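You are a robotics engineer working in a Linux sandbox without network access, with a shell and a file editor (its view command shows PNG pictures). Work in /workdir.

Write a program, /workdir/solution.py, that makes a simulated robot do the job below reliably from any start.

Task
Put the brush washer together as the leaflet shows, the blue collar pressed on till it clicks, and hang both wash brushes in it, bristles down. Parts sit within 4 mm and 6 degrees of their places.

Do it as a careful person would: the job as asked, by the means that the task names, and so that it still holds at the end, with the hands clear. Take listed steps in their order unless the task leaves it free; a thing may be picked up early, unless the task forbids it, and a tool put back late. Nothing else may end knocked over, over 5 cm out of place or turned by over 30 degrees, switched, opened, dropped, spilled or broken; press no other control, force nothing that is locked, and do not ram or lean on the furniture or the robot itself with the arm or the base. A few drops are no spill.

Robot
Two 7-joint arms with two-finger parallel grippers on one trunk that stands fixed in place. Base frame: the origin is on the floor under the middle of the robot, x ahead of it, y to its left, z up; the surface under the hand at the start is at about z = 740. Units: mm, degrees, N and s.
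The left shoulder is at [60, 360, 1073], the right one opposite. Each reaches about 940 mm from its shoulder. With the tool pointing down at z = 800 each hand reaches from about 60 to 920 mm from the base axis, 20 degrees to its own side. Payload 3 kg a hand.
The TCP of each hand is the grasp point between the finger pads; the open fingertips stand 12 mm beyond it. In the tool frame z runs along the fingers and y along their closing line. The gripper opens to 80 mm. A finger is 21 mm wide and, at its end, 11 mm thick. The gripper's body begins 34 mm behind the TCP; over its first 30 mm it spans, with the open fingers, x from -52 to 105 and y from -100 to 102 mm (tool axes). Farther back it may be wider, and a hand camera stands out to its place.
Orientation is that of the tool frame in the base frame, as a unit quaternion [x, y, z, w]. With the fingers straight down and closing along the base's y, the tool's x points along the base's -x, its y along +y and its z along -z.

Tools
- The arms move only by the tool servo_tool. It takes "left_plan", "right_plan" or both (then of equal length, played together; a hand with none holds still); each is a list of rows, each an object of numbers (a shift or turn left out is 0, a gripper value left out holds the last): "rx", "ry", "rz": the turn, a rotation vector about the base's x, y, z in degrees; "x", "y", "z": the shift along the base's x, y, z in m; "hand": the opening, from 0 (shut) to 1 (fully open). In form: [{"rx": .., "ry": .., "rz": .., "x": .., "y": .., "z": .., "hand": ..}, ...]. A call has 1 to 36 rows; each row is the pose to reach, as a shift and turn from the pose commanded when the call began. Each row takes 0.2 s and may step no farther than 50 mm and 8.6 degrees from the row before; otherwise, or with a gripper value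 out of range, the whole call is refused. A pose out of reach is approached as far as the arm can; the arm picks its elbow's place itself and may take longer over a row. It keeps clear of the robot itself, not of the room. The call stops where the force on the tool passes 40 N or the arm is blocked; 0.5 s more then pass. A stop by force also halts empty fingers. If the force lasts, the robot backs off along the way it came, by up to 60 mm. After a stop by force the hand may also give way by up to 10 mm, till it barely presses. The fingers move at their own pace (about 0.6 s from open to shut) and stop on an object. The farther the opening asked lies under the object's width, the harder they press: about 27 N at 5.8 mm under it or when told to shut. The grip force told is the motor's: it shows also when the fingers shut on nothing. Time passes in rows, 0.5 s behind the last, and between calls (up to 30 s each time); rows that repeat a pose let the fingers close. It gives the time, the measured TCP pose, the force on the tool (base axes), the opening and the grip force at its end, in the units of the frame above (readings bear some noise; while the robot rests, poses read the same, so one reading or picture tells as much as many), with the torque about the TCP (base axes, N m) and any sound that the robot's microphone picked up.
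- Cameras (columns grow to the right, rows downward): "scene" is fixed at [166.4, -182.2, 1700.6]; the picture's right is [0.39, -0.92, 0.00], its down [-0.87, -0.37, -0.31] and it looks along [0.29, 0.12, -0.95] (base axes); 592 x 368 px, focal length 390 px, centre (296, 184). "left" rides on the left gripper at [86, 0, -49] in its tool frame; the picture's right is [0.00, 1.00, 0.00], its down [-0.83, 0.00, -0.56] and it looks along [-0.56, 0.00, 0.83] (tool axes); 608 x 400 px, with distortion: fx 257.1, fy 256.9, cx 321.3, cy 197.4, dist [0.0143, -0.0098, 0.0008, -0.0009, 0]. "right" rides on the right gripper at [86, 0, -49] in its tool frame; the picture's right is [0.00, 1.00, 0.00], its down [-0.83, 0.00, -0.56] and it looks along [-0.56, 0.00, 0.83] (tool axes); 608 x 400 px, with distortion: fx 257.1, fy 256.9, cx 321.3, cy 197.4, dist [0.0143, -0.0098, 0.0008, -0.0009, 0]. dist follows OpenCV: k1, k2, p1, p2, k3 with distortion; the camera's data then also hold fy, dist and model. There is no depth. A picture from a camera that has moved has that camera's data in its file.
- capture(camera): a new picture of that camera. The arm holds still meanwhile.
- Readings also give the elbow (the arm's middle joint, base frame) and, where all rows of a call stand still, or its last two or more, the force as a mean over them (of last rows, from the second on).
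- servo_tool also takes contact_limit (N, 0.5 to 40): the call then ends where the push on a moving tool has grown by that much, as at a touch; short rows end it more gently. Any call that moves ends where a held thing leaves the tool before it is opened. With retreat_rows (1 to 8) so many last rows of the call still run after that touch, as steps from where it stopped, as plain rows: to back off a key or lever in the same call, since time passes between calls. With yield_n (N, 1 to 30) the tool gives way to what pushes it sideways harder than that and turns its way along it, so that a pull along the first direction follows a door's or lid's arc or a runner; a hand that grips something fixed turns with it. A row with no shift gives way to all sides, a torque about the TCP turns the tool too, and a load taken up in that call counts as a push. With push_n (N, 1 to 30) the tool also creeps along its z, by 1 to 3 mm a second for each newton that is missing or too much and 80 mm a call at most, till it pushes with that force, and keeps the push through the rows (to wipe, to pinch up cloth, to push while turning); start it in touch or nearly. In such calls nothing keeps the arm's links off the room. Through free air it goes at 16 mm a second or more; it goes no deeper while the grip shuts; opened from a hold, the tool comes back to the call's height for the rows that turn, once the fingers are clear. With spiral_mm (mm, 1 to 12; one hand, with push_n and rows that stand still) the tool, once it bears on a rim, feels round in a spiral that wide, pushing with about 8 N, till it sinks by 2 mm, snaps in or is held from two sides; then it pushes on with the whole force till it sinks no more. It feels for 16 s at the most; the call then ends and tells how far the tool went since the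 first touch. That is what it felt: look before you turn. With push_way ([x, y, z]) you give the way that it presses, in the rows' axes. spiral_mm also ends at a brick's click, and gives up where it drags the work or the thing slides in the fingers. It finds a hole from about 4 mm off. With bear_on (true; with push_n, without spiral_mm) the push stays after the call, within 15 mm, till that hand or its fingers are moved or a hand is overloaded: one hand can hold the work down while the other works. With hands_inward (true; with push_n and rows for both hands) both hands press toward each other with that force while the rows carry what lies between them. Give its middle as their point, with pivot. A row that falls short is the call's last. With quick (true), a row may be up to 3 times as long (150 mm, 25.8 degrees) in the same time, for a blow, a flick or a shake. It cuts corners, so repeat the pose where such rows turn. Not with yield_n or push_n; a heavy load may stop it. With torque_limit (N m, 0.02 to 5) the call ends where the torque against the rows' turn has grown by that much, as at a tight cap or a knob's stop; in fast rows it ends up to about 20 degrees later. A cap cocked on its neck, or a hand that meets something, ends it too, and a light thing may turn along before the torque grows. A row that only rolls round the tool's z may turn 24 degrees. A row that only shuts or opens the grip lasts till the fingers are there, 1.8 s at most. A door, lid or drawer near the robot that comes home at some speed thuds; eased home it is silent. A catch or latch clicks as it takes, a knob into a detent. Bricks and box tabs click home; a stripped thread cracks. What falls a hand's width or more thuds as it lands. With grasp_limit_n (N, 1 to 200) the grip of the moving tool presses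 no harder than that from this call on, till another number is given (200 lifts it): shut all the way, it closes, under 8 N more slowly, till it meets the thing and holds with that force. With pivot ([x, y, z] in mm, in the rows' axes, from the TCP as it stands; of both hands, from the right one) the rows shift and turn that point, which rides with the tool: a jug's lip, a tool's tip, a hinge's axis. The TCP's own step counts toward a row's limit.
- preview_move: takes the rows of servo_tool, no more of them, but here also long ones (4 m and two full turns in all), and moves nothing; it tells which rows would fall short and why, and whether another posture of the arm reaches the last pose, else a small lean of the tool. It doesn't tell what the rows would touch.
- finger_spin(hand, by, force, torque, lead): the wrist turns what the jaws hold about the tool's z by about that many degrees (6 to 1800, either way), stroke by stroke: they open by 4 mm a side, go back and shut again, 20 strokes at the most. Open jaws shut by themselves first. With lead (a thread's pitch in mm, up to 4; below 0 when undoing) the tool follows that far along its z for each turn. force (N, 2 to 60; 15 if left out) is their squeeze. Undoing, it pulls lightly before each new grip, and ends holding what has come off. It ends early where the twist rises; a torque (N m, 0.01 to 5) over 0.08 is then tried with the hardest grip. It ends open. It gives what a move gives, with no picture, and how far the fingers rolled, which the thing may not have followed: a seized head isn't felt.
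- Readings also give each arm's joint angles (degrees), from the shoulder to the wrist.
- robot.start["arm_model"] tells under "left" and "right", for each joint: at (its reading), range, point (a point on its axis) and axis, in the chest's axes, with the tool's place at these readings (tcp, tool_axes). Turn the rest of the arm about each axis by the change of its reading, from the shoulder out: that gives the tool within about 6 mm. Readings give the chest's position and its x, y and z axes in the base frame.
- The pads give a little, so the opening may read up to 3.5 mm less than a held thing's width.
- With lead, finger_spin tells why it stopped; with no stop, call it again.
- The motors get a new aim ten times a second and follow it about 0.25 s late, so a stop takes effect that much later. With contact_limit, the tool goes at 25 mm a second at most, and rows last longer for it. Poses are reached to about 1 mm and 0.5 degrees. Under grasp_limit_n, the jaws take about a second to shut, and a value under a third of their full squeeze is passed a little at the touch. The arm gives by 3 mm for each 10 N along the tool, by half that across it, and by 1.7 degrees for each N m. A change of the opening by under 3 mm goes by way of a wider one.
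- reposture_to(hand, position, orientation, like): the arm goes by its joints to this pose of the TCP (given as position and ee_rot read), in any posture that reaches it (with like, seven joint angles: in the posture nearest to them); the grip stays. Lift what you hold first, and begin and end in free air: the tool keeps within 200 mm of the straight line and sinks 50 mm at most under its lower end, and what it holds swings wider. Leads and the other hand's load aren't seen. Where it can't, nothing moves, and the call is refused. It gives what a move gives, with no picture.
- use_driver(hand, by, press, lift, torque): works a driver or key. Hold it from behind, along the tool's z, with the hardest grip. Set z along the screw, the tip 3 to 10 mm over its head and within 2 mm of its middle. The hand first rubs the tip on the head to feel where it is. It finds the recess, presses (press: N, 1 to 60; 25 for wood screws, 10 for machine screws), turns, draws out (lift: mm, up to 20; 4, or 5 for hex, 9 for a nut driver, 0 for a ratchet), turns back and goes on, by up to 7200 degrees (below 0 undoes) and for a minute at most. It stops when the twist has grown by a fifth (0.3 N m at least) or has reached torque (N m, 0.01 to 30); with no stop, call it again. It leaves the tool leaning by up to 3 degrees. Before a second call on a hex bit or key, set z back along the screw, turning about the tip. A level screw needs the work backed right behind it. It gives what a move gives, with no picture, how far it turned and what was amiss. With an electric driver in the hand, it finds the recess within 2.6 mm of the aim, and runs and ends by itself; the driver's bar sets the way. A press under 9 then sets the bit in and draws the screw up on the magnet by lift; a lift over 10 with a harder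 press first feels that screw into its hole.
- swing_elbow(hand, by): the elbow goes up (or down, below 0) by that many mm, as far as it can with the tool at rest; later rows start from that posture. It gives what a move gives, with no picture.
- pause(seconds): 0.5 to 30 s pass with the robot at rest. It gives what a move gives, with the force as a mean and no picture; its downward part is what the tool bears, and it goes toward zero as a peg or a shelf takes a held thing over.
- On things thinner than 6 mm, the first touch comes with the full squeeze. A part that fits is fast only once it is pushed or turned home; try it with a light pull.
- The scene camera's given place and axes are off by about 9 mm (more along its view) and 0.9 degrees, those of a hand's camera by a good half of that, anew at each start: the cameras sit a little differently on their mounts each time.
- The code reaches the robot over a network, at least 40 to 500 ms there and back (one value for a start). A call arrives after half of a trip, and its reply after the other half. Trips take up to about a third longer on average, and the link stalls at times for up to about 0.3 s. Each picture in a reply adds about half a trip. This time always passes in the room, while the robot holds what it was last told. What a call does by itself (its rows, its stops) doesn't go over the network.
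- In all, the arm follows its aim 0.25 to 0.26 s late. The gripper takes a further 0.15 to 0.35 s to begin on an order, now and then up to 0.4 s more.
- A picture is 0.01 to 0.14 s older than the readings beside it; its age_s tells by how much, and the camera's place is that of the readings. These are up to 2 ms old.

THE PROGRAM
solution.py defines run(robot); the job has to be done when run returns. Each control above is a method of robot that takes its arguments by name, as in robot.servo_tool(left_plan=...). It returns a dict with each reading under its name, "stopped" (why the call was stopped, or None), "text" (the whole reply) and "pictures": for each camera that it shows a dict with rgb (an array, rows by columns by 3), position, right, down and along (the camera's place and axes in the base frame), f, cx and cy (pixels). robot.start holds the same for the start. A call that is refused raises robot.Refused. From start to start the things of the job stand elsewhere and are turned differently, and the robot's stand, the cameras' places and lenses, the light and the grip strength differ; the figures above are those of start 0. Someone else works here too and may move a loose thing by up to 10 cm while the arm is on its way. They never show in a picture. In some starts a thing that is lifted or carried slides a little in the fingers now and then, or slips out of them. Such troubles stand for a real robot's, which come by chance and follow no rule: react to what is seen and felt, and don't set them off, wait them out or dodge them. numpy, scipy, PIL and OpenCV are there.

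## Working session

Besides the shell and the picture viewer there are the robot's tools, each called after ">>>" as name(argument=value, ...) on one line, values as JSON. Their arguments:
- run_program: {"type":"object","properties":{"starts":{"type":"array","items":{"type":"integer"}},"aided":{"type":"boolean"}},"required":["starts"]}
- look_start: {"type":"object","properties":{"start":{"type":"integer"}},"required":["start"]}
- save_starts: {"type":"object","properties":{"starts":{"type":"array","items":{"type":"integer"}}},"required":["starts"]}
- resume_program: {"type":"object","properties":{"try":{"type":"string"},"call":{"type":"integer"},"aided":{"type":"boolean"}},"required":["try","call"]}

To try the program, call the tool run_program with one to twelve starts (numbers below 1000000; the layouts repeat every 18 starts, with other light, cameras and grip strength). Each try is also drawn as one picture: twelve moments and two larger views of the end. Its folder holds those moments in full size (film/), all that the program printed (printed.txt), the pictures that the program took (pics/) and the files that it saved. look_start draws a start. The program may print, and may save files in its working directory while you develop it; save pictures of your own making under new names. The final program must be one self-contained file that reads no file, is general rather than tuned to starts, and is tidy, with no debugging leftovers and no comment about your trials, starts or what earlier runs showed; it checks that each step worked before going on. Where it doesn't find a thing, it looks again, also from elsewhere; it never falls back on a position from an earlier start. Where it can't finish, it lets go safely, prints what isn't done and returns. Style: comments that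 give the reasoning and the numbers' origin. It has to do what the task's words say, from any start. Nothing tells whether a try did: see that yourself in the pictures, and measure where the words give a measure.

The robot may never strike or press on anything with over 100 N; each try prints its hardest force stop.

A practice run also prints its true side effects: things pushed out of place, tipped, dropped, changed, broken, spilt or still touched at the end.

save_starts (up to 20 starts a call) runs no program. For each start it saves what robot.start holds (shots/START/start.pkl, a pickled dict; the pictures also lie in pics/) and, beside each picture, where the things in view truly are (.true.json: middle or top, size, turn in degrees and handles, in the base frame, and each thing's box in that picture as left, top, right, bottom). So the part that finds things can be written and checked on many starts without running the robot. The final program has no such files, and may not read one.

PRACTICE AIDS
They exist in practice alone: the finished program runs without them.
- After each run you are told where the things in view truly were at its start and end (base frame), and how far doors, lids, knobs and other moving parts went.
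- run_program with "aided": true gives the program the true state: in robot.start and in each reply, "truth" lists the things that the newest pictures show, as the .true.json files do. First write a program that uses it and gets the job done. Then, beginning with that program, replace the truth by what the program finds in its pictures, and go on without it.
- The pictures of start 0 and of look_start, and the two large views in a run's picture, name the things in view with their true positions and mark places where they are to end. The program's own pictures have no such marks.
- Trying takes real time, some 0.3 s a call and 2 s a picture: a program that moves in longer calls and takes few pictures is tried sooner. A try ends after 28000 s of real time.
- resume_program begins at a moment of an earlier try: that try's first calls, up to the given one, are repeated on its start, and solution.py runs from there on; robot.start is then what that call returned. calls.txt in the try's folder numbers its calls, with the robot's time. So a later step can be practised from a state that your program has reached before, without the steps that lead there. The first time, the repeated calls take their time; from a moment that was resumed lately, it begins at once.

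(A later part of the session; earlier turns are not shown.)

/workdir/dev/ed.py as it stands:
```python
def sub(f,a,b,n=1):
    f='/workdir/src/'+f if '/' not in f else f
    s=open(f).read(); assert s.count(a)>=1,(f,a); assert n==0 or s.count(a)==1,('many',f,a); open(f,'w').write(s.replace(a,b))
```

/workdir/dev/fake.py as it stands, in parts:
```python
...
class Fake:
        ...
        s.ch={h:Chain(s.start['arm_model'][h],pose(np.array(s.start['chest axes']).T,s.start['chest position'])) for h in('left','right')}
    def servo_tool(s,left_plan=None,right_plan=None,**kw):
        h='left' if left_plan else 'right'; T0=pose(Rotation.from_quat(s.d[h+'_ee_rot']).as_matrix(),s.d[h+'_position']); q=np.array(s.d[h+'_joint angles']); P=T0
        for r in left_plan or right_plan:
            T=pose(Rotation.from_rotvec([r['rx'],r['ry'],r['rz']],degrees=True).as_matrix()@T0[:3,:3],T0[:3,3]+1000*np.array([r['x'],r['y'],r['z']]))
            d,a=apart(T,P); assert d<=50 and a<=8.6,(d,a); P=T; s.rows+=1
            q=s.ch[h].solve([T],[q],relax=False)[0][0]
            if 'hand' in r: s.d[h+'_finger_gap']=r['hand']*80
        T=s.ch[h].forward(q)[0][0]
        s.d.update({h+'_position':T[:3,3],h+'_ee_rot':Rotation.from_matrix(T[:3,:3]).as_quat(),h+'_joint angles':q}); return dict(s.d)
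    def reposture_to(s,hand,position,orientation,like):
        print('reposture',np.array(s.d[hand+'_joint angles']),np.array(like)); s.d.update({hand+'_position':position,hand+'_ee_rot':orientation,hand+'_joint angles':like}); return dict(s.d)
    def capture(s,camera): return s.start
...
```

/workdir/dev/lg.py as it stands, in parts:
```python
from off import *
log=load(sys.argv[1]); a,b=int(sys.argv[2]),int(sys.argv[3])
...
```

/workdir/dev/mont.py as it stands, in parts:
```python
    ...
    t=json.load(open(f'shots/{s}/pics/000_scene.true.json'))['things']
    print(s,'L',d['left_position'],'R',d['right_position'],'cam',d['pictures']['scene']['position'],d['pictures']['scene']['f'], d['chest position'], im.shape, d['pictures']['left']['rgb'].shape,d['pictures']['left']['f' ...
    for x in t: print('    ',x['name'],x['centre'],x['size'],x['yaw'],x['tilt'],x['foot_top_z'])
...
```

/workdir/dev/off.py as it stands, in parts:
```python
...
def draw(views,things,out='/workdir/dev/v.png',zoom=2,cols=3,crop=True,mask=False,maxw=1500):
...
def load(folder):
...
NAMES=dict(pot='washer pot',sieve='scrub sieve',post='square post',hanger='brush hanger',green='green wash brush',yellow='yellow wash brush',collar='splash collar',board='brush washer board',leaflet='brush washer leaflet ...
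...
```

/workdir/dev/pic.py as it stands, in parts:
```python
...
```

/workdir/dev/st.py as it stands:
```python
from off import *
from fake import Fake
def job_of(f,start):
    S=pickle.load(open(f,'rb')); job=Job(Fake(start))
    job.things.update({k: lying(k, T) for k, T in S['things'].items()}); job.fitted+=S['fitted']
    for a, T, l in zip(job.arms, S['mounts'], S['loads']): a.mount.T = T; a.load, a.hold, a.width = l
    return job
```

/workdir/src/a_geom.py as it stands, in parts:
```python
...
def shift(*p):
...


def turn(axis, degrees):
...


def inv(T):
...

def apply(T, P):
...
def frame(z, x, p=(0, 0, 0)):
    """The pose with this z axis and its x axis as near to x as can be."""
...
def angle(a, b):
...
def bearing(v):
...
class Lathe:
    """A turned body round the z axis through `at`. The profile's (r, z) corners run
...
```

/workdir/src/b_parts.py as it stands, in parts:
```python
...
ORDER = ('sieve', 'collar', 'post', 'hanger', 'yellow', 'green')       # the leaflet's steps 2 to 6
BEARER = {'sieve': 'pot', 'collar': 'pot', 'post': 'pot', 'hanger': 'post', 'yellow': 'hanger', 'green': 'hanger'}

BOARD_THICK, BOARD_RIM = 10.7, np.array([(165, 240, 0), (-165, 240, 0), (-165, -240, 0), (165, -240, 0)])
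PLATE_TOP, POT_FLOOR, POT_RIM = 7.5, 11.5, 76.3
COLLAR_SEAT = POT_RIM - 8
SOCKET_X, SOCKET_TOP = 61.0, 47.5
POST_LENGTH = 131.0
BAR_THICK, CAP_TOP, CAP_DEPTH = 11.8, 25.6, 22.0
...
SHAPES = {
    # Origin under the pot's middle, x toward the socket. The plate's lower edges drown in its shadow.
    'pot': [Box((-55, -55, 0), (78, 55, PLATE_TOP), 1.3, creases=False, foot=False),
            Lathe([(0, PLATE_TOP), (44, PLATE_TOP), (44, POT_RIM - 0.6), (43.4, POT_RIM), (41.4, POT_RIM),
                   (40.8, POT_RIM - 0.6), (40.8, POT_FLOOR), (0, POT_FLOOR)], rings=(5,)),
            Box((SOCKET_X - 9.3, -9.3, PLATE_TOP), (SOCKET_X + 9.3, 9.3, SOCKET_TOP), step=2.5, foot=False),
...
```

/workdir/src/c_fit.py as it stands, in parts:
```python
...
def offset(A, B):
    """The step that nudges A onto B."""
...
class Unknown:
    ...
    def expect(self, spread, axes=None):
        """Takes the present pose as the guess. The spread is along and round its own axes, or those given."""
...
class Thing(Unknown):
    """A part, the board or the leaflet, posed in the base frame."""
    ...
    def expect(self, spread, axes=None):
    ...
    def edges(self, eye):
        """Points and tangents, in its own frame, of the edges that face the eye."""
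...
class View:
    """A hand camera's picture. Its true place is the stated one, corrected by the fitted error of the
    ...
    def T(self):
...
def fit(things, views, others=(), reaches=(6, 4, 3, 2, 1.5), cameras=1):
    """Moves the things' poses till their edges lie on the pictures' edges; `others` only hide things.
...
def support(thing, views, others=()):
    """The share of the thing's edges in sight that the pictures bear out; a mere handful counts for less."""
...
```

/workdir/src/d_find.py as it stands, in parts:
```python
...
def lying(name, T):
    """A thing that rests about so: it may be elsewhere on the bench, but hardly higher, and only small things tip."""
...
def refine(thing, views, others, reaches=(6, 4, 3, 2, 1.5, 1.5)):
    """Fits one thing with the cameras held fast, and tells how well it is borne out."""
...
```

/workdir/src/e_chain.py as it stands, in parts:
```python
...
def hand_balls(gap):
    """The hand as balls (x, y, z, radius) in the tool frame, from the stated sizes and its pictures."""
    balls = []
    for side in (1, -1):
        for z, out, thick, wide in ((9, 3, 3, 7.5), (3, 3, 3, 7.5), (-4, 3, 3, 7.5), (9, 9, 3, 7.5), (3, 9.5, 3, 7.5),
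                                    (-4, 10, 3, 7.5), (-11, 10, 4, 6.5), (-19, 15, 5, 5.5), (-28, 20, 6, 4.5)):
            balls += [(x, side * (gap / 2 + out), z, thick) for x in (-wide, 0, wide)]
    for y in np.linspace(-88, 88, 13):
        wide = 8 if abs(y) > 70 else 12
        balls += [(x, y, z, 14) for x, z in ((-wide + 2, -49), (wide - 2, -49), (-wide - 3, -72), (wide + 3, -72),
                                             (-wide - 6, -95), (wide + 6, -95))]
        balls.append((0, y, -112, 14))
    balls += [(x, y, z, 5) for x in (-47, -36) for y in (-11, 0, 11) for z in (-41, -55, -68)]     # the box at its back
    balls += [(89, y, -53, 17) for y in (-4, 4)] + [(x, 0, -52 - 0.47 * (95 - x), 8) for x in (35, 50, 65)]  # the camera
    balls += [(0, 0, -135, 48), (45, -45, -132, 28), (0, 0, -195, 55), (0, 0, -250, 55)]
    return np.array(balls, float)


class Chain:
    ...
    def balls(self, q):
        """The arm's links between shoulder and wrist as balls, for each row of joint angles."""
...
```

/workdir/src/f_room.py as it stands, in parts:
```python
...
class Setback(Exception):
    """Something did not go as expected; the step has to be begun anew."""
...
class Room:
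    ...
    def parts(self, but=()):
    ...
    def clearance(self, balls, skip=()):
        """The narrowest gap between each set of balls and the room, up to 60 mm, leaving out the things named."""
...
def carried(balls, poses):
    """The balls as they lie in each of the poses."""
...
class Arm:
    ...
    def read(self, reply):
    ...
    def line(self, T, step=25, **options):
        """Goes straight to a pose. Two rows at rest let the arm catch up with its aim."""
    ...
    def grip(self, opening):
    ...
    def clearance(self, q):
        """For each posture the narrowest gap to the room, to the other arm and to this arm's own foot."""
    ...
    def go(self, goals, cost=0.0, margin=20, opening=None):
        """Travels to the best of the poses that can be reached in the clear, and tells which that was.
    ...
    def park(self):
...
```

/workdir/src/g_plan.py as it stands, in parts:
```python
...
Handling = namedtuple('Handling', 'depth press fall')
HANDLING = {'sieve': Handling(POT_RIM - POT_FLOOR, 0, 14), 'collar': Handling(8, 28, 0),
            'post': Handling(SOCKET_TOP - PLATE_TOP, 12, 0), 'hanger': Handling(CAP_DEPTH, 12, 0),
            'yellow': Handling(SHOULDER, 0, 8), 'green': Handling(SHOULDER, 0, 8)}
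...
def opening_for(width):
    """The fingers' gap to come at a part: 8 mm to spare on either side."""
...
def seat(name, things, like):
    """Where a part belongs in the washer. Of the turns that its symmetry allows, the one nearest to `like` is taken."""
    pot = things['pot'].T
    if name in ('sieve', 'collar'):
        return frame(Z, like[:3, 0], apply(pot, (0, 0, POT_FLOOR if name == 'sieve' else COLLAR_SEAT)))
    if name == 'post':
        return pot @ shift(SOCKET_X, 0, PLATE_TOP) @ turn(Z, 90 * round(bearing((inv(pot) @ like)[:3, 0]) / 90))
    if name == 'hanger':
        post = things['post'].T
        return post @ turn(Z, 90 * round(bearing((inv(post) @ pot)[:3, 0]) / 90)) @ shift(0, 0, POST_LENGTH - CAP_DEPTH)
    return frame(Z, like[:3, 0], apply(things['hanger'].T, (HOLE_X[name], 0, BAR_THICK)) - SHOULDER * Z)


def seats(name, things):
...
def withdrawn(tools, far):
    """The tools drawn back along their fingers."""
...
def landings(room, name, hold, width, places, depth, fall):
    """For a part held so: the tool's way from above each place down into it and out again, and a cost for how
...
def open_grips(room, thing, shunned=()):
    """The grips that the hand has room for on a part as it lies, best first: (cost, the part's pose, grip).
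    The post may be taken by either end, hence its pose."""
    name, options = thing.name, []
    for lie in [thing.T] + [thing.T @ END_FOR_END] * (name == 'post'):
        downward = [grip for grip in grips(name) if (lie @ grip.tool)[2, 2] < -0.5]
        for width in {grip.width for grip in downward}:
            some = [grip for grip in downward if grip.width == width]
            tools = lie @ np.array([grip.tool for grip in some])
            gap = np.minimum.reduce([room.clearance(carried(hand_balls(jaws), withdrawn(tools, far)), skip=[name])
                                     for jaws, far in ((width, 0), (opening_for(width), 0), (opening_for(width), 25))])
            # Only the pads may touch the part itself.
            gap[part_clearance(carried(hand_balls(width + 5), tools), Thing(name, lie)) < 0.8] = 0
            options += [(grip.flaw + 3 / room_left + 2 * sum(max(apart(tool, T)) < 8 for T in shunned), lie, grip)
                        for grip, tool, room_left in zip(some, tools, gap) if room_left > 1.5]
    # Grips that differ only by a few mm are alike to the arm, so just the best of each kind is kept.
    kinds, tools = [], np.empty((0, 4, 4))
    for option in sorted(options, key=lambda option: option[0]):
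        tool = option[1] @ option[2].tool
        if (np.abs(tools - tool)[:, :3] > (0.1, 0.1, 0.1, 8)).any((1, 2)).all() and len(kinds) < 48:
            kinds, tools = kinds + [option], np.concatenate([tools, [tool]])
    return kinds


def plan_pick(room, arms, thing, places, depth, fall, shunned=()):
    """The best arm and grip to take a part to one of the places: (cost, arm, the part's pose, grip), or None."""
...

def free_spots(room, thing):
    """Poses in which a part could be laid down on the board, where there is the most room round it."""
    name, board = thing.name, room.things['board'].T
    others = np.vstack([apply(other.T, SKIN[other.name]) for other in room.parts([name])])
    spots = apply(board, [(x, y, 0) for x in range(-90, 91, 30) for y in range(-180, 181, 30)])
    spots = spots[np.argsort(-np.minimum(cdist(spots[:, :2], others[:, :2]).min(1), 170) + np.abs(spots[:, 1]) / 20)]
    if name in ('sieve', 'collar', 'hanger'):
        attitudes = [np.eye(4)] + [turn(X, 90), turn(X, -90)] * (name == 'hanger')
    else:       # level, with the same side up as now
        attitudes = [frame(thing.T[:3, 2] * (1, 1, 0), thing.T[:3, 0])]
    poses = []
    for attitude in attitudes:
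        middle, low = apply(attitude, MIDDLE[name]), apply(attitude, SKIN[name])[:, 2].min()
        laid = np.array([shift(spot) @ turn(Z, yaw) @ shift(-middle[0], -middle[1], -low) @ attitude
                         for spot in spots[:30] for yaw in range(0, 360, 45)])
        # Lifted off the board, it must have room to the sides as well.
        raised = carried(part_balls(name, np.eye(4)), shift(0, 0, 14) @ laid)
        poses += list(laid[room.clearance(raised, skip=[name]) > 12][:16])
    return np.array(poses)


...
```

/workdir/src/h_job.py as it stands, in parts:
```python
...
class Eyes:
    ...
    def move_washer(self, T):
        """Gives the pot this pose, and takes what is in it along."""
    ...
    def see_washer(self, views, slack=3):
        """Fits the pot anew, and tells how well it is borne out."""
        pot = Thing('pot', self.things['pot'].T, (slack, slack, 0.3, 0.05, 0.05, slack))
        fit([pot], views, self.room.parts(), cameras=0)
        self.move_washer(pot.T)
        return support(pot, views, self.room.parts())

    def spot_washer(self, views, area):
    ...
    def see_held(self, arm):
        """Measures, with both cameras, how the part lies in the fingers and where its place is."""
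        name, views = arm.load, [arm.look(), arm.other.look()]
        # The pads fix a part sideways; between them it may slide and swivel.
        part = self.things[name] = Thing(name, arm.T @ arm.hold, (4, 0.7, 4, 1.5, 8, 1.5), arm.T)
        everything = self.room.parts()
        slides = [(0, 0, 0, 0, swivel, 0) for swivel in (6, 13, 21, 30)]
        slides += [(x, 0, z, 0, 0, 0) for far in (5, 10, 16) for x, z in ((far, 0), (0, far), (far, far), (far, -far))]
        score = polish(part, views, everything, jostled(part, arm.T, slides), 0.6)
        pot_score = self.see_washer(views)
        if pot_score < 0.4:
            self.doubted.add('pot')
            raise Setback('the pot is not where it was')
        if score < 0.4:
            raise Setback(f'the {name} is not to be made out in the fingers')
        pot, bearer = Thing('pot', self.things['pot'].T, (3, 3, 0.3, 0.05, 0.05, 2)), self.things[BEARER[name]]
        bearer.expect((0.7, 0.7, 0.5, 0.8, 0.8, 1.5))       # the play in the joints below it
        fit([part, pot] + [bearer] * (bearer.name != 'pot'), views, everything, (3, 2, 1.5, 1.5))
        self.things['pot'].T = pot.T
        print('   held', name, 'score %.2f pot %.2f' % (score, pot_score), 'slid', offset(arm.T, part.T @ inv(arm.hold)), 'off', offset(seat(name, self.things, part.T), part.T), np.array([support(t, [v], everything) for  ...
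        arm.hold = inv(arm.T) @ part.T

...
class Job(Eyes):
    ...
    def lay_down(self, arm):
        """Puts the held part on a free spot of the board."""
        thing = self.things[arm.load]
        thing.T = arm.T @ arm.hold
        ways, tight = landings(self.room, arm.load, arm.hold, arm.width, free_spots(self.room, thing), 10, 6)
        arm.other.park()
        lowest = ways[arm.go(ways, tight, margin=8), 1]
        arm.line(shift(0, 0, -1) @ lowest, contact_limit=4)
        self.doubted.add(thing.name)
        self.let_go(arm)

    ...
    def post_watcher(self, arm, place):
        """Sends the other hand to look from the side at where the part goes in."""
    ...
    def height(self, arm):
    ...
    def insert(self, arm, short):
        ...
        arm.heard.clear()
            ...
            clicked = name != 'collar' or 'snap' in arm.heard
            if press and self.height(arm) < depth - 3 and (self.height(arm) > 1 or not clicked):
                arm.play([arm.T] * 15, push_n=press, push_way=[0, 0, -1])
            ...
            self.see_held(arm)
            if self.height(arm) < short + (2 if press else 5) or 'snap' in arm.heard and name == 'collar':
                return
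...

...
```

```bash
cd /workdir/dev; python lg.py ../runs/011_start8 138 150 | grep -v capture | cut -c1-200; cat > t10.py <<'E'
from st import *
job=job_of('../runs/011_start8/state_88.pkl',8); th=job.things; log=load('../runs/011_start8'); R=job.arms[1]; R.load=None
def near(i,names):
    R.read(log[i][2]); b=hand_balls(R.gap)
    for n in names:
        P=np.vstack([s.edges(900*e)[0] for s in SHAPES[n] for e in (X,Y,-X,-Y,Z,-Z)]); P=apply(inv(R.T)@th[n].T,P); g=cdist(P,b[:,:3])-b[:,3]; k=np.unravel_index(g.argmin(),g.shape)
        print(i,n,'gap %.1f'%g.min(),'point in tool',P[k[0]],'ball',b[k[1]])
near(11,['collar','pot'])
for i in range(141,146):
    if 'right_position' in log[i][2]: near(i,['yellow','green'])
E
OMP_NUM_THREADS=1 python t10.py; python pic.py ../runs/011_start8 1 2 12 18 19 33;  python -c "
from PIL import Image
im=Image.open('/workdir/runs/011_start8/film.png').crop((0,400,1280,1000)); im.save('/workdir/dev/v2.png')"
```

```text
140 servo_tool right {'right_plan': 6, 'contact_limit': 15} 375.8 [511.7, -3.9, 923.0] F [0.3, -0.8, -0.5] tq [-0.01, -0.01, 0.01] gap 9.2  
141 servo_tool left {'left_plan': 18} 380.4 [320.3, 439.8, 1089.4] F [0.3, 0.3, -0.7] tq [0.05, 0.0, -0.01] gap 79.8  
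142 reposture_to left {} 381.9 [320.0, 439.9, 1089.8] F [0.1, 0.3, -0.3] tq [-0.01, 0.0, 0.0] gap 79.8  
143 servo_tool right {'right_plan': 8, 'contact_limit': 4} 384.4 [512.3, -3.8, 888.4] F [-0.3, -0.6, 0.5] tq [0.01, -0.06, -0.03] gap 9.2 stopped in row 3 (right hand): the force on the tool changed b
144 servo_tool right {'right_plan': 4} 386.0 [512.3, -3.7, 888.4] F [-0.3, 0.8, -0.1] tq [0.04, 0.01, -0.03] gap 22.2  
145 servo_tool right {'right_plan': 6, 'contact_limit': 10} 389.0 [521.5, -46.1, 912.9] F [-0.8, 1.1, -1.2] tq [-0.02, 0.0, -0.03] gap 22.2  
146 servo_tool right {'right_plan': 18} 393.6 [291.4, -560.7, 1089.4] F [0.5, -0.2, 0.4] tq [0.0, 0.01, 0.0] gap 22.2  
11 collar gap 14.6 point in tool [-31.24  96.85 -38.73] ball [ -6.  88. -49.  14.]
11 pot gap 4.5 point in tool [ -1.07  92.88 -31.9 ] ball [ -6.  88. -49.  14.]
141 yellow gap 135.3 point in tool [-183.89  -23.97  -12.9 ] ball [-47. -11. -41.   5.]
141 green gap 165.0 point in tool [-216.1   -28.17  -68.25] ball [-47. -11. -68.   5.]
142 yellow gap 135.4 point in tool [-183.99  -23.88  -12.87] ball [-47. -11. -41.   5.]
142 green gap 165.1 point in tool [-216.2   -28.07  -68.22] ball [-47. -11. -68.   5.]
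143 yellow gap 103.6 point in tool [-154.27  -24.09  -30.01] ball [-47. -11. -41.   5.]
143 green gap 136.6 point in tool [-186.49  -28.28  -85.36] ball [-47. -11. -68.   5.]
144 yellow gap 103.4 point in tool [-154.27  -23.26  -31.03] ball [-47. -11. -41.   5.]
144 green gap 136.3 point in tool [-186.15  -27.38  -86.58] ball [-47. -11. -68.   5.]
145 yellow gap 118.2 point in tool [-155.34  -14.8    17.46] ball [-47. -11. -41.   5.]
145 green gap 135.2 point in tool [-186.31  -26.15  -36.77] ball [-47. -11. -41.   5.]
```

View /workdir/dev/v.png

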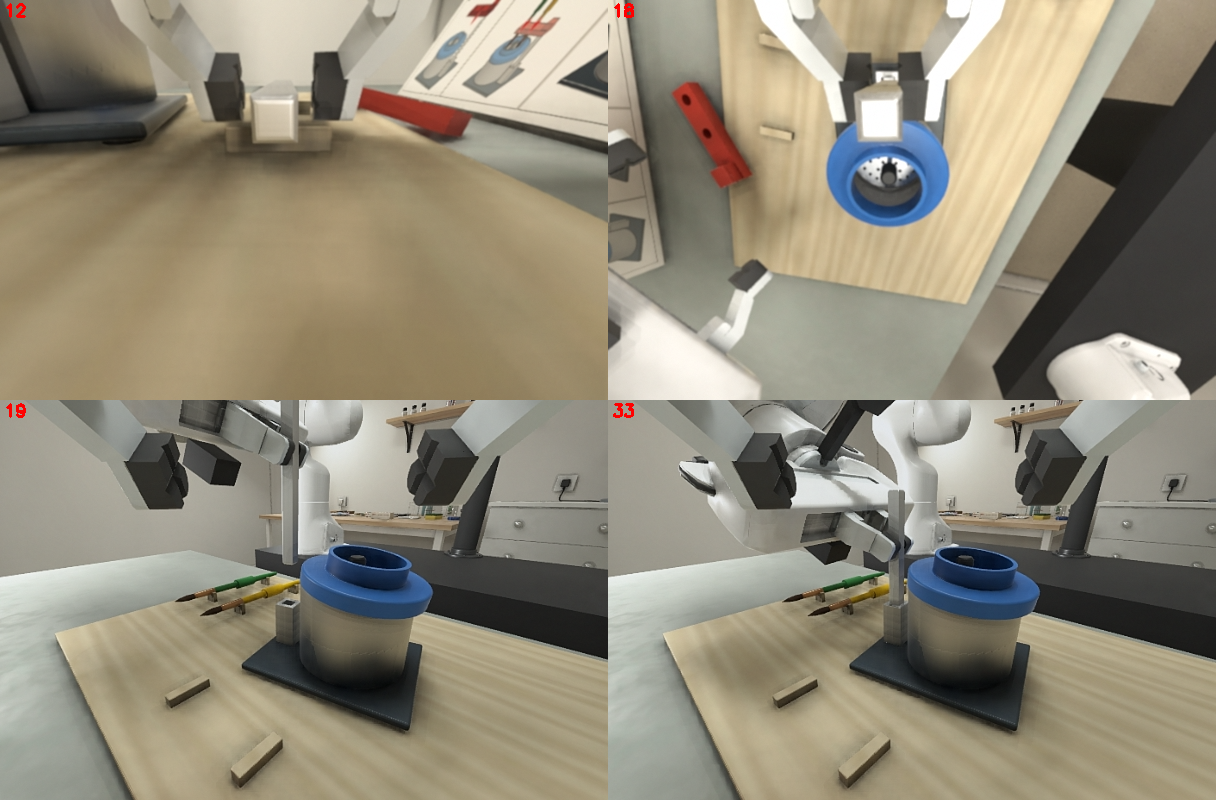

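```bash
cd /workdir/dev; grep -il "pop" ../runs/*/printed.txt; grep -i -n "heard" ../runs/00[3-7]*/printed.txt | cut -c1-200 | head; python lg.py ../runs/011_start8 118 139 | cut -c1-170 | grep -v capture; python pic.py ../runs/011_start8 1.5 3 19:200,100,280,200 33:200,100,280,200 57:200,100,280,200 127:170,80,280,200 135:170,80,280,200 139:170,80,280,200
```

```text
../runs/011_start8/printed.txt
118 servo_tool right {'right_plan': 15, 'push_n': 12, 'push_way': [0, 0, -1]} 353.1 [515.1, -9.9, 853.9] F [-2.0, -0.4, 11.3] tq [0.02, 0.16, 0.01] gap 9.2  
121 servo_tool right {'right_plan': 6, 'contact_limit': 10} 356.2 [515.1, -10.9, 889.4] F [0.4, -0.3, -0.8] tq [-0.02, -0.02, -0.01] gap 9.2  
122 servo_tool right {'right_plan': 3, 'contact_limit': 6} 357.4 [513.9, -9.4, 895.3] F [-0.4, 0.7, 0.0] tq [0.02, 0.02, 0.01] gap 9.2  
125 servo_tool right {'right_plan': 3, 'contact_limit': 6} 359.2 [514.1, -9.4, 891.6] F [-0.5, -0.1, 0.1] tq [-0.02, 0.01, -0.02] gap 9.2  
128 servo_tool right {'right_plan': 3, 'contact_limit': 6} 361.0 [512.7, -10.0, 890.4] F [0.1, -0.5, 0.3] tq [0.01, 0.0, 0.01] gap 9.2  
131 servo_tool right {'right_plan': 3, 'contact_limit': 6} 362.6 [513.4, -10.0, 888.1] F [1.0, -0.2, 0.1] tq [0.0, 0.0, 0.01] gap 9.2  
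132 servo_tool right {'right_plan': 6, 'contact_limit': 5} 365.0 [513.9, -9.3, 854.2] F [3.5, 0.6, 0.3] tq [0.07, -0.11, -0.01] gap 9.2 stopped in row 4 (right hand): the
133 servo_tool right {'right_plan': 15, 'push_n': 12, 'push_way': [0, 0, -1]} 368.6 [514.1, -9.5, 854.0] F [2.0, -0.1, 10.1] tq [0.05, 0.01, 0.01] gap 9.2  
136 servo_tool right {'right_plan': 6, 'contact_limit': 10} 371.7 [512.8, -9.9, 890.3] F [-0.3, -0.8, 0.6] tq [-0.02, 0.0, 0.0] gap 9.2  
137 servo_tool right {'right_plan': 3, 'contact_limit': 6} 373.0 [512.2, -4.0, 888.2] F [-0.3, 0.0, 0.0] tq [0.0, 0.0, 0.01] gap 9.2  
```

View /workdir/dev/v.png

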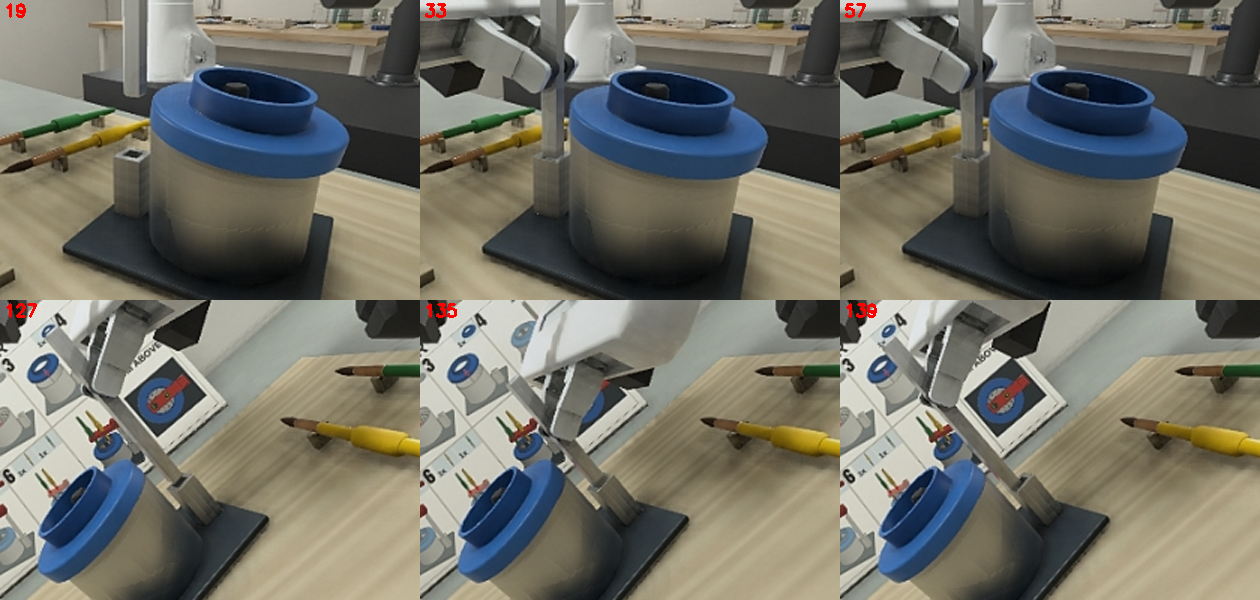

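```bash
cd /workdir/dev; cat >> st.py <<'E'
def view_at(log,job,i):
    st=next(log[k][2] for k in range(i,-1,-1) if 'left_position' in log[k][2]); h=log[i][1]['camera']
    for a in job.arms: a.read(st)
    return View(log[i][2]['pictures'][h],h,job.arms[h=='right'].mount,{a.hand:a.T for a in job.arms},{a.hand:a.gap for a in job.arms})
E
cat > t11.py <<'E'
from st import *
job=job_of('../runs/011_start8/state_88.pkl',8); th=job.things; log=load('../runs/011_start8'); R=job.arms[1]
P0=th['pot'].T; C0=th['collar'].T
for pair in ((1,3),(18,19),(32,33),(56,57),(126,127),(129,130),(134,135),(138,139)):
    if log[pair[0]][0]!='capture': pair=[i for i in range(8) if log[i][0]=='capture']
    V=[view_at(log,job,i) for i in pair]; th['post'].T=R.T@R.hold; ev=job.room.parts()
    c=Thing('collar',C0,(2,2,2,2,2,2)); s=refine(c,V,ev); out='%s collar %.2f %s'%(pair,s,offset(P0,c.T)[:3])
    for reaches in ((6,4,3,2,1.5),(2,1.5,1.5)):
        p=Thing('pot',P0,(3,3,.3,.05,.05,3)); fit([p],V,ev,reaches,cameras=0); out+=' | %.2f %s'%(support(p,V,ev),offset(P0,p.T)[[0,1,5]])
    print(out)
    if pair[0]==134: draw(V,[th['pot'],th['collar'],th['post']],zoom=3,cols=2,maxw=1200)
E
OMP_NUM_THREADS=1 python t11.py
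```

```text
[3, 5, 7] collar 0.86 [-0.28  0.43 67.76] | 0.84 [0.15 0.34 0.04] | 0.84 [0.14 0.34 0.04]
(18, 19) collar 0.44 [-3.1   0.45 70.78] | 0.73 [-0.08  0.03  0.05] | 0.73 [-0.08  0.05  0.04]
(32, 33) collar 0.83 [-3.64  0.61 72.3 ] | 0.72 [-0.1  -0.27  0.01] | 0.72 [-0.11 -0.28  0.01]
(56, 57) collar 0.80 [-3.47  0.74 72.39] | 0.73 [-0.07 -0.2  -0.08] | 0.72 [-0.09 -0.19 -0.09]
(126, 127) collar 0.84 [-3.51  0.48 72.2 ] | 0.70 [-0.24 -0.42 -0.23] | 0.71 [-0.25 -0.42 -0.24]
(129, 130) collar 0.83 [-3.46  0.43 72.18] | 0.71 [-0.26 -0.5  -0.24] | 0.71 [-0.26 -0.49 -0.25]
(134, 135) collar 0.81 [-3.53  0.69 72.18] | 0.70 [-0.26 -0.24 -0.21] | 0.70 [-0.26 -0.24 -0.21]
(138, 139) collar 0.84 [-3.34  0.45 72.18] | 0.72 [-0.01 -0.41 -0.67] | 0.73 [-0.   -0.42 -0.65]
```

View /workdir/dev/v.png

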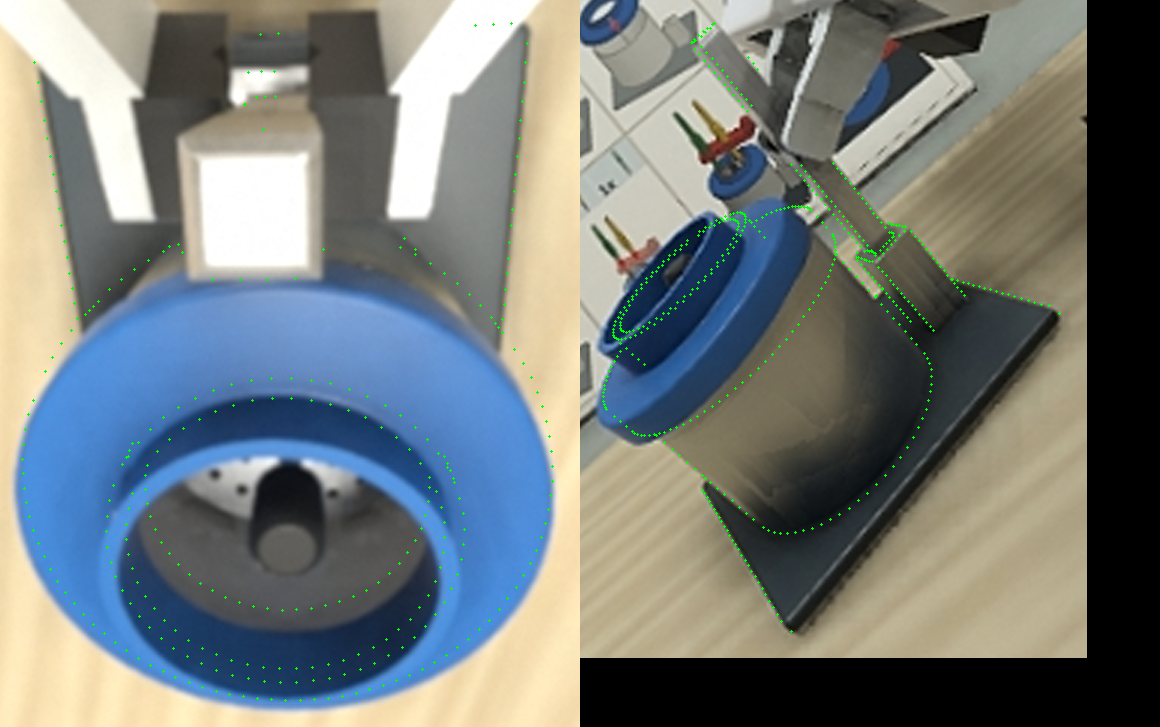

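```bash
cd /workdir/dev; cat > t12.py <<'E'
from st import *
log=load('../runs/011_start8')
P0=pickle.load(open('../runs/011_start8/state_88.pkl','rb'))['things']['pot']
for n in (128,134,174,181):
    S=pickle.load(open('../runs/011_start8/state_%d.pkl'%n,'rb'))['things']; print(n,offset(P0,S['pot']),offset(S['pot'],S['collar'])[:3])
job=job_of('../runs/011_start8/state_88.pkl',8); th=job.things; R=job.arms[1]; R.load=None
R.read(log[13][2]); T0=R.T
P=np.vstack([s.edges(900*e)[0] for s in [Lathe(SHAPES['collar'][0].profile,rings=range(8),step=1)] for e in (X,Y,-X,-Y,Z,-Z)])
for up in range(0,61,5):
    T=shift(0,0,up)@T0; b=hand_balls(9); Q=apply(inv(T)@th['collar'].T,P); g=cdist(Q,b[:,:3])-b[:,3]; k=np.unravel_index(g.argmin(),g.shape)
    print(up,'gap %.1f'%g.min(),Q[k[0]],b[k[1]])
E
OMP_NUM_THREADS=1 python t12.py; ls ../runs/004_start0/pics | head -50 | tr '\n' ' '; cat hands.py
```

```text
128 [ 0.02 -0.02 -0.04 -0.09  0.1  -0.11] [-0.53 -2.39 68.  ]
134 [ 0.09 -0.37 -0.36 -0.09  0.1  -0.05] [-0.67 -2.32 68.1 ]
174 [-0.03 -0.14 -0.79 -0.08 -0.   -0.15] [-1.42 -2.39 68.18]
181 [-0.16 -0.31 -0.72 -0.08 -0.01 -0.11] [-1.46 -2.59 68.14]
0 gap 14.6 [-30.85  98.   -38.92] [ -6.  88. -49.  14.]
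5 gap 14.5 [-28.39  98.   -34.57] [ -6.  88. -49.  14.]
10 gap 14.7 [-31.16  97.96 -39.44] [ -6.  88. -49.  14.]
15 gap 14.4 [-28.7   97.96 -35.08] [ -6.  88. -49.  14.]
20 gap 15.0 [-26.24  97.96 -30.73] [ -6.  88. -49.  14.]
25 gap 16.5 [-23.79  97.96 -26.37] [ -6.  88. -49.  14.]
30 gap 18.6 [-21.33  97.96 -22.02] [ -6.  88. -49.  14.]
35 gap 21.3 [-18.87  97.96 -17.66] [ -6.  88. -49.  14.]
40 gap 24.5 [-16.41  97.96 -13.31] [ -6.  88. -49.  14.]
45 gap 28.0 [-15.    99.12  -9.52] [ -6.  88. -49.  14.]
50 gap 31.7 [-12.54  99.12  -5.17] [ -6.  88. -49.  14.]
55 gap 35.6 [-10.08  99.12  -0.81] [ -6.  88. -49.  14.]
60 gap 39.7 [-7.63 99.12  3.54] [ -6.  88. -49.  14.]
000_left.json 000_left.png 000_right.json 000_right.png 000_scene.json 000_scene.png 003_right.json 003_right.png 006_right.json 006_right.png 008_right.json 008_right.png 011_right.json 011_right.png 013_right.json 013_right.png 017_right.json 017_right.png 019_right.json 019_right.png 022_right.json 022_right.png 024_right.json 024_right.png 027_right.json 027_right.png 030_right.json 030_right.png 032_right.json 032_right.png 035_right.json 035_right.png 039_right.json 039_right.png 041_right.json 041_right.png 043_right.json 043_right.png 046_right.json 046_right.png 052_left.json 052_left.png 054_left.json 054_left.png 057_left.json 057_left.png 060_left.json 060_left.png 063_left.json 063_left.png import pickle,cv2,numpy as np
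ims=[]
for s in range(18):
    d=pickle.load(open(f'../shots/{s}/start.pkl','rb'))
    im=d['pictures']['right' if s%2 else 'left']['rgb'][::-1,::-1,::-1]
    ims.append(cv2.resize(im,None,fx=.5,fy=.5,interpolation=cv2.INTER_AREA))
cv2.imwrite('v.png',np.vstack([np.hstack(ims[i:i+6]) for i in (0,6,12)]))
```

```bash
cd /workdir/dev; python - <<'E'
from ed import sub
sub('e_chain.py','''    for y in np.linspace(-88, 88, 13):
        wide = 8 if abs(y) > 70 else 12
        balls += [(x, y, z, 14) for x, z in ((-wide + 2, -49), (wide - 2, -49), (-wide - 3, -72), (wide + 3, -72),
                                             (-wide - 6, -95), (wide + 6, -95))]
        balls.append((0, y, -112, 14))
''','''    # Its body is a block 64 wide and 204 long that begins 34 behind the TCP; small balls fill out its edges.
    balls += [(0, y, z, 32) for y in np.linspace(-72, 72, 7) for z in (-65, -97)]
    balls += [(x, y, -42, 11) for x in (-24, 24) for y in np.linspace(-95, 95, 15)]
    balls += [(x, y, z, 11) for y in (-95, 95) for x, z in [(-8, -42), (8, -42)] + list(
        itertools.product((-24, 24), (-56, -70, -86, -102, -118)))]
''')
sub('b_parts.py',"SOCKET_X, SOCKET_TOP = 61.0, 47.5","SOCKET_X, SOCKET_FLOOR, SOCKET_TOP = 61.0, 14.0, 47.5")
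sub('g_plan.py',"Handling(SOCKET_TOP - PLATE_TOP, 12, 0), 'hanger': Handling(CAP_DEPTH, 12, 0)","Handling(SOCKET_TOP - SOCKET_FLOOR, 25, 0), 'hanger': Handling(CAP_DEPTH, 25, 0)")
sub('g_plan.py',"shift(SOCKET_X, 0, PLATE_TOP)","shift(SOCKET_X, 0, SOCKET_FLOOR)")
sub('g_plan.py','''            gap = np.minimum.reduce([room.clearance(carried(hand_balls(jaws), withdrawn(tools, far)), skip=[name])
                                     for jaws, far in ((width, 0), (opening_for(width), 0), (opening_for(width), 25))])
''','''            coming = [(opening_for(width), withdrawn(tools, far)) for far in (0, 15, 35)]
            lifting = [(width, shift(0, 0, up) @ tools) for up in (0, 15, 35, 60)]
            gap = np.minimum.reduce([room.clearance(carried(hand_balls(jaws), poses), skip=[name])
                                     for jaws, poses in coming + lifting])
''')
sub('g_plan.py','''    else:       # level, with the same side up as now
        attitudes = [frame(thing.T[:3, 2] * (1, 1, 0), thing.T[:3, 0])]
''','''    else:       # level, with the side up that the hand is on
        up = Z if abs(thing.T[2, 2]) < 0.5 or tool is None else -tool[:3, 2]
        attitudes = [turn(Y, -90) @ turn(Z, -90 * round(bearing(up @ thing.T[:3, :3]) / 90) if name == 'post'
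                                         else -bearing(up @ thing.T[:3, :3]))]
''')
sub('g_plan.py',"def free_spots(room, thing):","def free_spots(room, thing, tool=None):")
sub('h_job.py',"free_spots(self.room, thing), 10, 6)\n        arm.other.park()","free_spots(self.room, thing, arm.T), 10, 6)\n        arm.other.park()")
sub('h_job.py','''        pot = Thing('pot', self.things['pot'].T, (slack, slack, 0.3, 0.05, 0.05, slack))
        fit([pot], views, self.room.parts(), cameras=0)
        self.move_washer(pot.T)
        return support(pot, views, self.room.parts())
''','''        tried = []
        for reaches in ((2, 1.5, 1.5), (6, 4, 3, 2, 1.5)):      # the wide search may also lead a good pose astray
            pot = self.standing_pot(slack)
            fit([pot], views, self.room.parts(), reaches, cameras=0)
            tried.append((support(pot, views, self.room.parts()), pot.T))
        score, T = max(tried, key=lambda row: row[0])
        if score > 0.4 or slack > 3:
            self.move_washer(T)
        return score

    def standing_pot(self, slack):
        """The pot to be fitted: it may slide and turn on the board, but neither rise nor tip."""
        return Thing('pot', self.things['pot'].T, (slack, slack, 0.01, 0.001, 0.001, slack))
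''')
sub('h_job.py','''        pot, bearer = Thing('pot', self.things['pot'].T, (3, 3, 0.3, 0.05, 0.05, 2)), self.things[BEARER[name]]
        bearer.expect((0.7, 0.7, 0.5, 0.8, 0.8, 1.5))       # the play in the joints below it
        fit([part, pot] + [bearer] * (bearer.name != 'pot'), views, everything, (3, 2, 1.5, 1.5))
        self.things['pot'].T = pot.T
''','''        pot, bearer = self.standing_pot(3), Thing(BEARER[name], self.things[BEARER[name]].T, PLAY)
        fit([part, pot] + [bearer] * (bearer.name != 'pot'), views, everything, (3, 2, 1.5, 1.5))
        self.move_washer(pot.T)
        if bearer.name != 'pot':
            self.things[bearer.name] = bearer
''')
sub('b_parts.py',"'green': 'hanger'}\n","'green': 'hanger'}\nPLAY = (0.7, 0.7, 0.5, 0.8, 0.8, 1.5)       # how far post and hanger may shift and turn in their joints\n")
sub('h_job.py',"if press and self.height(arm) < depth - 3 and (self.height(arm) > 1 or not clicked):","if press and self.height(arm) < depth - 3 and (self.height(arm) > 1 or not clicked or name != 'collar'):")
sub('h_job.py',"short + (2 if press else 5) or","short + {'collar': 1.2, 'hanger': 8}.get(name, 4) or")
E
cat > t4.py <<'E'
# planner dry run on the truth of all layouts
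from off import *
from fake import Fake
def truth_of(s):
    T={}
    for f in glob.glob(f'/workdir/shots/{s}/**/*.true.json',recursive=True):
        for t in json.load(open(f))['things']: T[t['name']]=t
    return T
import builtins
_p=builtins.print
def print(*a,**k):
    if not str(a[0]).startswith('   '): _p(*a,**k)
import off; off.print=print
for s in map(int,sys.argv[1:]):
    r=Fake(s); job=Job(r); T=truth_of(s); th=job.things; out='start %d:'%s; t0=time.time()
    b=T[NAMES['board']]; B=shift(*b['centre'][:2],751)@turn(Z,(b['yaw']+45)%90-45); th['board']=lying('board',B)
    l=T.get(NAMES['leaflet']); th['leaflet']=lying('leaflet',shift(*l['centre'][:2],740)@turn(Z,(l['yaw']+45)%90-45)@shift(-96,0,0) if l else B@shift(232,0,-10.7))
    p=T[NAMES['pot']]; th['pot']=lying('pot',shift(*p['centre'][:2],751)@turn(Z,p['yaw'])@shift(-11.5,0,0))
    for n,z in(('sieve',42.5),('collar',12.6)):
        k=T.get(NAMES[n],dict(centre=apply(B,(0,300,z)))); th[n]=lying(n,shift(*k['centre'][:2],max(k['centre'][2]-z,740)))
    k=T.get(NAMES['hanger'],dict(centre=apply(B,(100,-300,2)),yaw=0)); th['hanger']=lying('hanger',shift(k['centre'])@turn(Z,k['yaw'])@shift(40.3,0,-12.8))
    th['post']=lying('post',B@shift(110,5,13)@turn(Z,90)@turn(Y,90)@shift(0,0,-65.5))
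    for n,y in(('yellow',-131),('green',-196)): th[n]=lying(n,B@shift(45.5,y,14.3)@turn(Z,180)@turn(Y,90))
    for a in job.arms: a.park()
    for n in ORDER:
      for rep in range(2):
        H=HANDLING[n]
        try:
            st='plan'; places=seats(n,th); d,f=H.depth,H.fall; plan=plan_pick(job.room,job.arms,th[n],places,d,f); sh=plan is None or (plan[0]>11 and not rep)
            if sh:
                out+=' SHIFT(%s)'%(plan and round(plan[0])); places=free_spots(job.room,th[n]); d,f=10,5; plan=plan_pick(job.room,job.arms,th[n],places,d,f)
                if plan is None: raise Setback('no grip')
            c,arm,th[n].T,grip=plan
            arm.other.park(); tool=th[n].T@grip.tool; st='approach'; g0=job.room.clearance(carried(hand_balls(opening_for(grip.width)),[tool]),skip=[n])[0]
            arm.go([[withdrawn(tool, far), tool, shift(0, 0, 60) @ tool] for far in (50, 70, 95)], (0, 1, 2), 12, opening_for(grip.width))
            arm.line(tool); arm.grip(grip.width); arm.load,arm.hold,arm.width=n,inv(grip.tool),grip.width; arm.line(shift(0,0,60)@tool); st='carry'
            ways,tight=landings(job.room,n,arm.hold,grip.width,places,d,f); i=arm.go(ways,tight,margin=8); st='watch'
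            if not sh: job.post_watcher(arm,places[i])
            arm.line(ways[i,1]); out+=' %s %s %.1f z%d/%d g%.0f/%.0f |'%(n[:3],arm.hand[0],c,grip.tool[2,3],angle(grip.tool[:3,2],-Z),g0,4/tight[i])
            th[n].T=places[i]; arm.load=None; arm.grip(min(80,grip.width+12)); arm.line(withdrawn(arm.T,50))
            if not sh: break
        except Setback as e:
            out+=' FAILED %s %s %s |'%(n,st,e); th[n].T=seats(n,th)[0]
            for a in job.arms: a.load=None
            break
    _p(out,'%.0fs'%(time.time()-t0),flush=True)
E
sed -i 's/def servo_tool(s,left_plan/def pause(s,seconds): return dict(s.d)\n    def servo_tool(s,left_plan/' fake.py; sed -i "s/        print('reposture',np.array(s.d\[hand+'_joint angles'\]),np.array(like)); /        /" fake.py
export OMP_NUM_THREADS=1; (python t4.py 0 1 2 3 4 5 6 7 8 > a.log 2>&1 & python t4.py 9 10 11 12 13 14 15 16 17 > b.log 2>&1; wait); cat a.log b.log
```

```text
start 0: sie r 2.0 z77/0 g56/16 | col l 2.3 z25/0 g12/5 | pos l 5.2 z120/57 g3/28 | han r 2.0 z25/0 g13/10 | yel l 4.8 z121/57 g3/8 | gre l 6.1 z121/57 g3/8 | 46s
start 1: sie l 1.5 z76/0 g60/16 | col l 2.7 z24/0 g10/5 | pos r 7.5 z120/61 g3/29 | han l 2.1 z25/0 g13/10 | yel r 5.2 z121/57 g3/8 | FAILED green watch the right arm has no clear way | 45s
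start 2: sie l 1.5 z77/0 g60/16 | col l 2.1 z25/0 g10/5 | pos r 4.6 z86/57 g3/16 | han r 1.8 z25/0 g19/10 | SHIFT(None) yel r 12.1 z38/84 g5/2 | yel l 6.0 z121/57 g3/7 | gre l 6.0 z121/65 g4/8 | 61s
start 3: sie l 1.5 z76/0 g60/16 | col l 2.7 z24/0 g9/5 | pos l 5.2 z120/57 g3/42 | han r 3.9 z25/0 g13/10 | yel r 5.1 z121/57 g3/8 | gre r 5.2 z121/57 g3/8 | 43s
start 4: sie l 2.1 z77/0 g60/16 | col l 2.1 z24/0 g12/5 | pos l 4.9 z86/57 g3/6 | han l 2.8 z25/0 g13/10 | SHIFT(12) yel l 11.3 z38/84 g5/2 | yel l 5.8 z121/57 g3/7 | gre l 6.1 z121/65 g4/8 | 61s
start 5: sie l 2.2 z77/20 g55/16 | col l 2.1 z25/0 g10/5 | pos r 4.9 z86/57 g3/16 | han r 5.6 z27/15 g14/10 | yel l 6.7 z126/50 g2/12 | gre l 4.4 z121/57 g3/8 | 44s
start 6: sie l 1.4 z77/0 g60/16 | col l 2.7 z25/0 g11/5 | pos r 5.6 z120/57 g3/28 | han r 3.5 z25/0 g2/10 | yel l 4.8 z121/57 g3/7 | gre l 5.7 z126/57 g3/13 | 55s
start 7: sie l 2.0 z76/0 g57/16 | col l 2.0 z24/0 g12/5 | FAILED post watch the right arm has no clear way | han r 4.9 z27/15 g8/10 | SHIFT(None) yel l 11.6 z38/84 g5/2 | yel l 5.5 z121/57 g3/8 | gre l 4.4 z121/57 g3/8 | 126s
start 8: sie l 1.7 z77/0 g55/16 | col l 2.9 z25/0 g12/5 | pos r 4.9 z120/57 g3/42 | han l 2.6 z25/0 g11/10 | yel l 4.8 z121/57 g3/8 | gre l 4.5 z121/57 g3/8 | 78s
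start 9: sie l 2.1 z76/20 g41/16 | col l 1.9 z24/0 g12/5 | FAILED post watch the right arm has no clear way | han l 2.3 z25/0 g6/10 | yel l 7.3 z120/57 g5/8 | gre l 4.4 z121/57 g3/8 | 45s
start 10: sie l 1.3 z77/0 g60/16 | col l 2.0 z25/0 g12/5 | pos r 5.5 z120/57 g3/28 | han r 2.7 z25/0 g13/10 | yel l 4.6 z121/57 g3/8 | gre l 5.9 z121/65 g4/8 | 47s
start 11: sie r 1.8 z77/0 g60/16 | col l 2.7 z25/0 g10/5 | pos l 4.7 z86/57 g3/16 | han r 2.2 z25/0 g13/10 | yel r 5.0 z121/57 g3/8 | gre r 5.4 z121/57 g3/8 | 46s
start 12: sie l 1.6 z76/0 g60/16 | col l 1.8 z24/0 g12/5 | pos l 5.2 z120/50 g3/28 | han l 2.3 z25/0 g13/10 | yel l 4.6 z121/57 g3/7 | gre r 5.1 z121/57 g3/8 | 44s
start 13: sie l 2.4 z76/20 g55/16 | col l 2.2 z24/0 g9/5 | pos l 4.5 z86/57 g3/16 | han r 2.4 z25/0 g13/10 | SHIFT(11) FAILED yellow approach the left arm has no clear way | gre r 5.2 z121/57 g3/8 | 53s
start 14: sie l 1.3 z76/0 g60/16 | col l 2.3 z25/0 g12/5 | pos r 4.9 z86/57 g3/16 | han r 2.3 z25/0 g6/10 | SHIFT(None) FAILED yellow approach the right arm has no clear way | gre l 4.9 z121/57 g3/8 | 51s
start 15: sie l 1.3 z76/0 g57/16 | col l 2.6 z25/0 g12/5 | pos r 5.2 z86/57 g3/16 | han r 2.5 z25/0 g13/10 | yel l 7.5 z120/57 g3/8 | gre l 4.6 z121/57 g3/8 | 46s
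Traceback (most recent call last):
  File "/workdir/dev/t4.py", line 36, in <module>
    arm.line(tool); arm.grip(grip.width); arm.load,arm.hold,arm.width=n,inv(grip.tool),grip.width; arm.line(shift(0,0,60)@tool); st='carry'
    ~~~~~~~~^^^^^^
  File "/workdir/src/f_room.py", line 140, in line
    print('      short', apart(self.T, T), _extra(self)) # DEV
                                           ^^^^^^
NameError: name '_extra' is not defined
```

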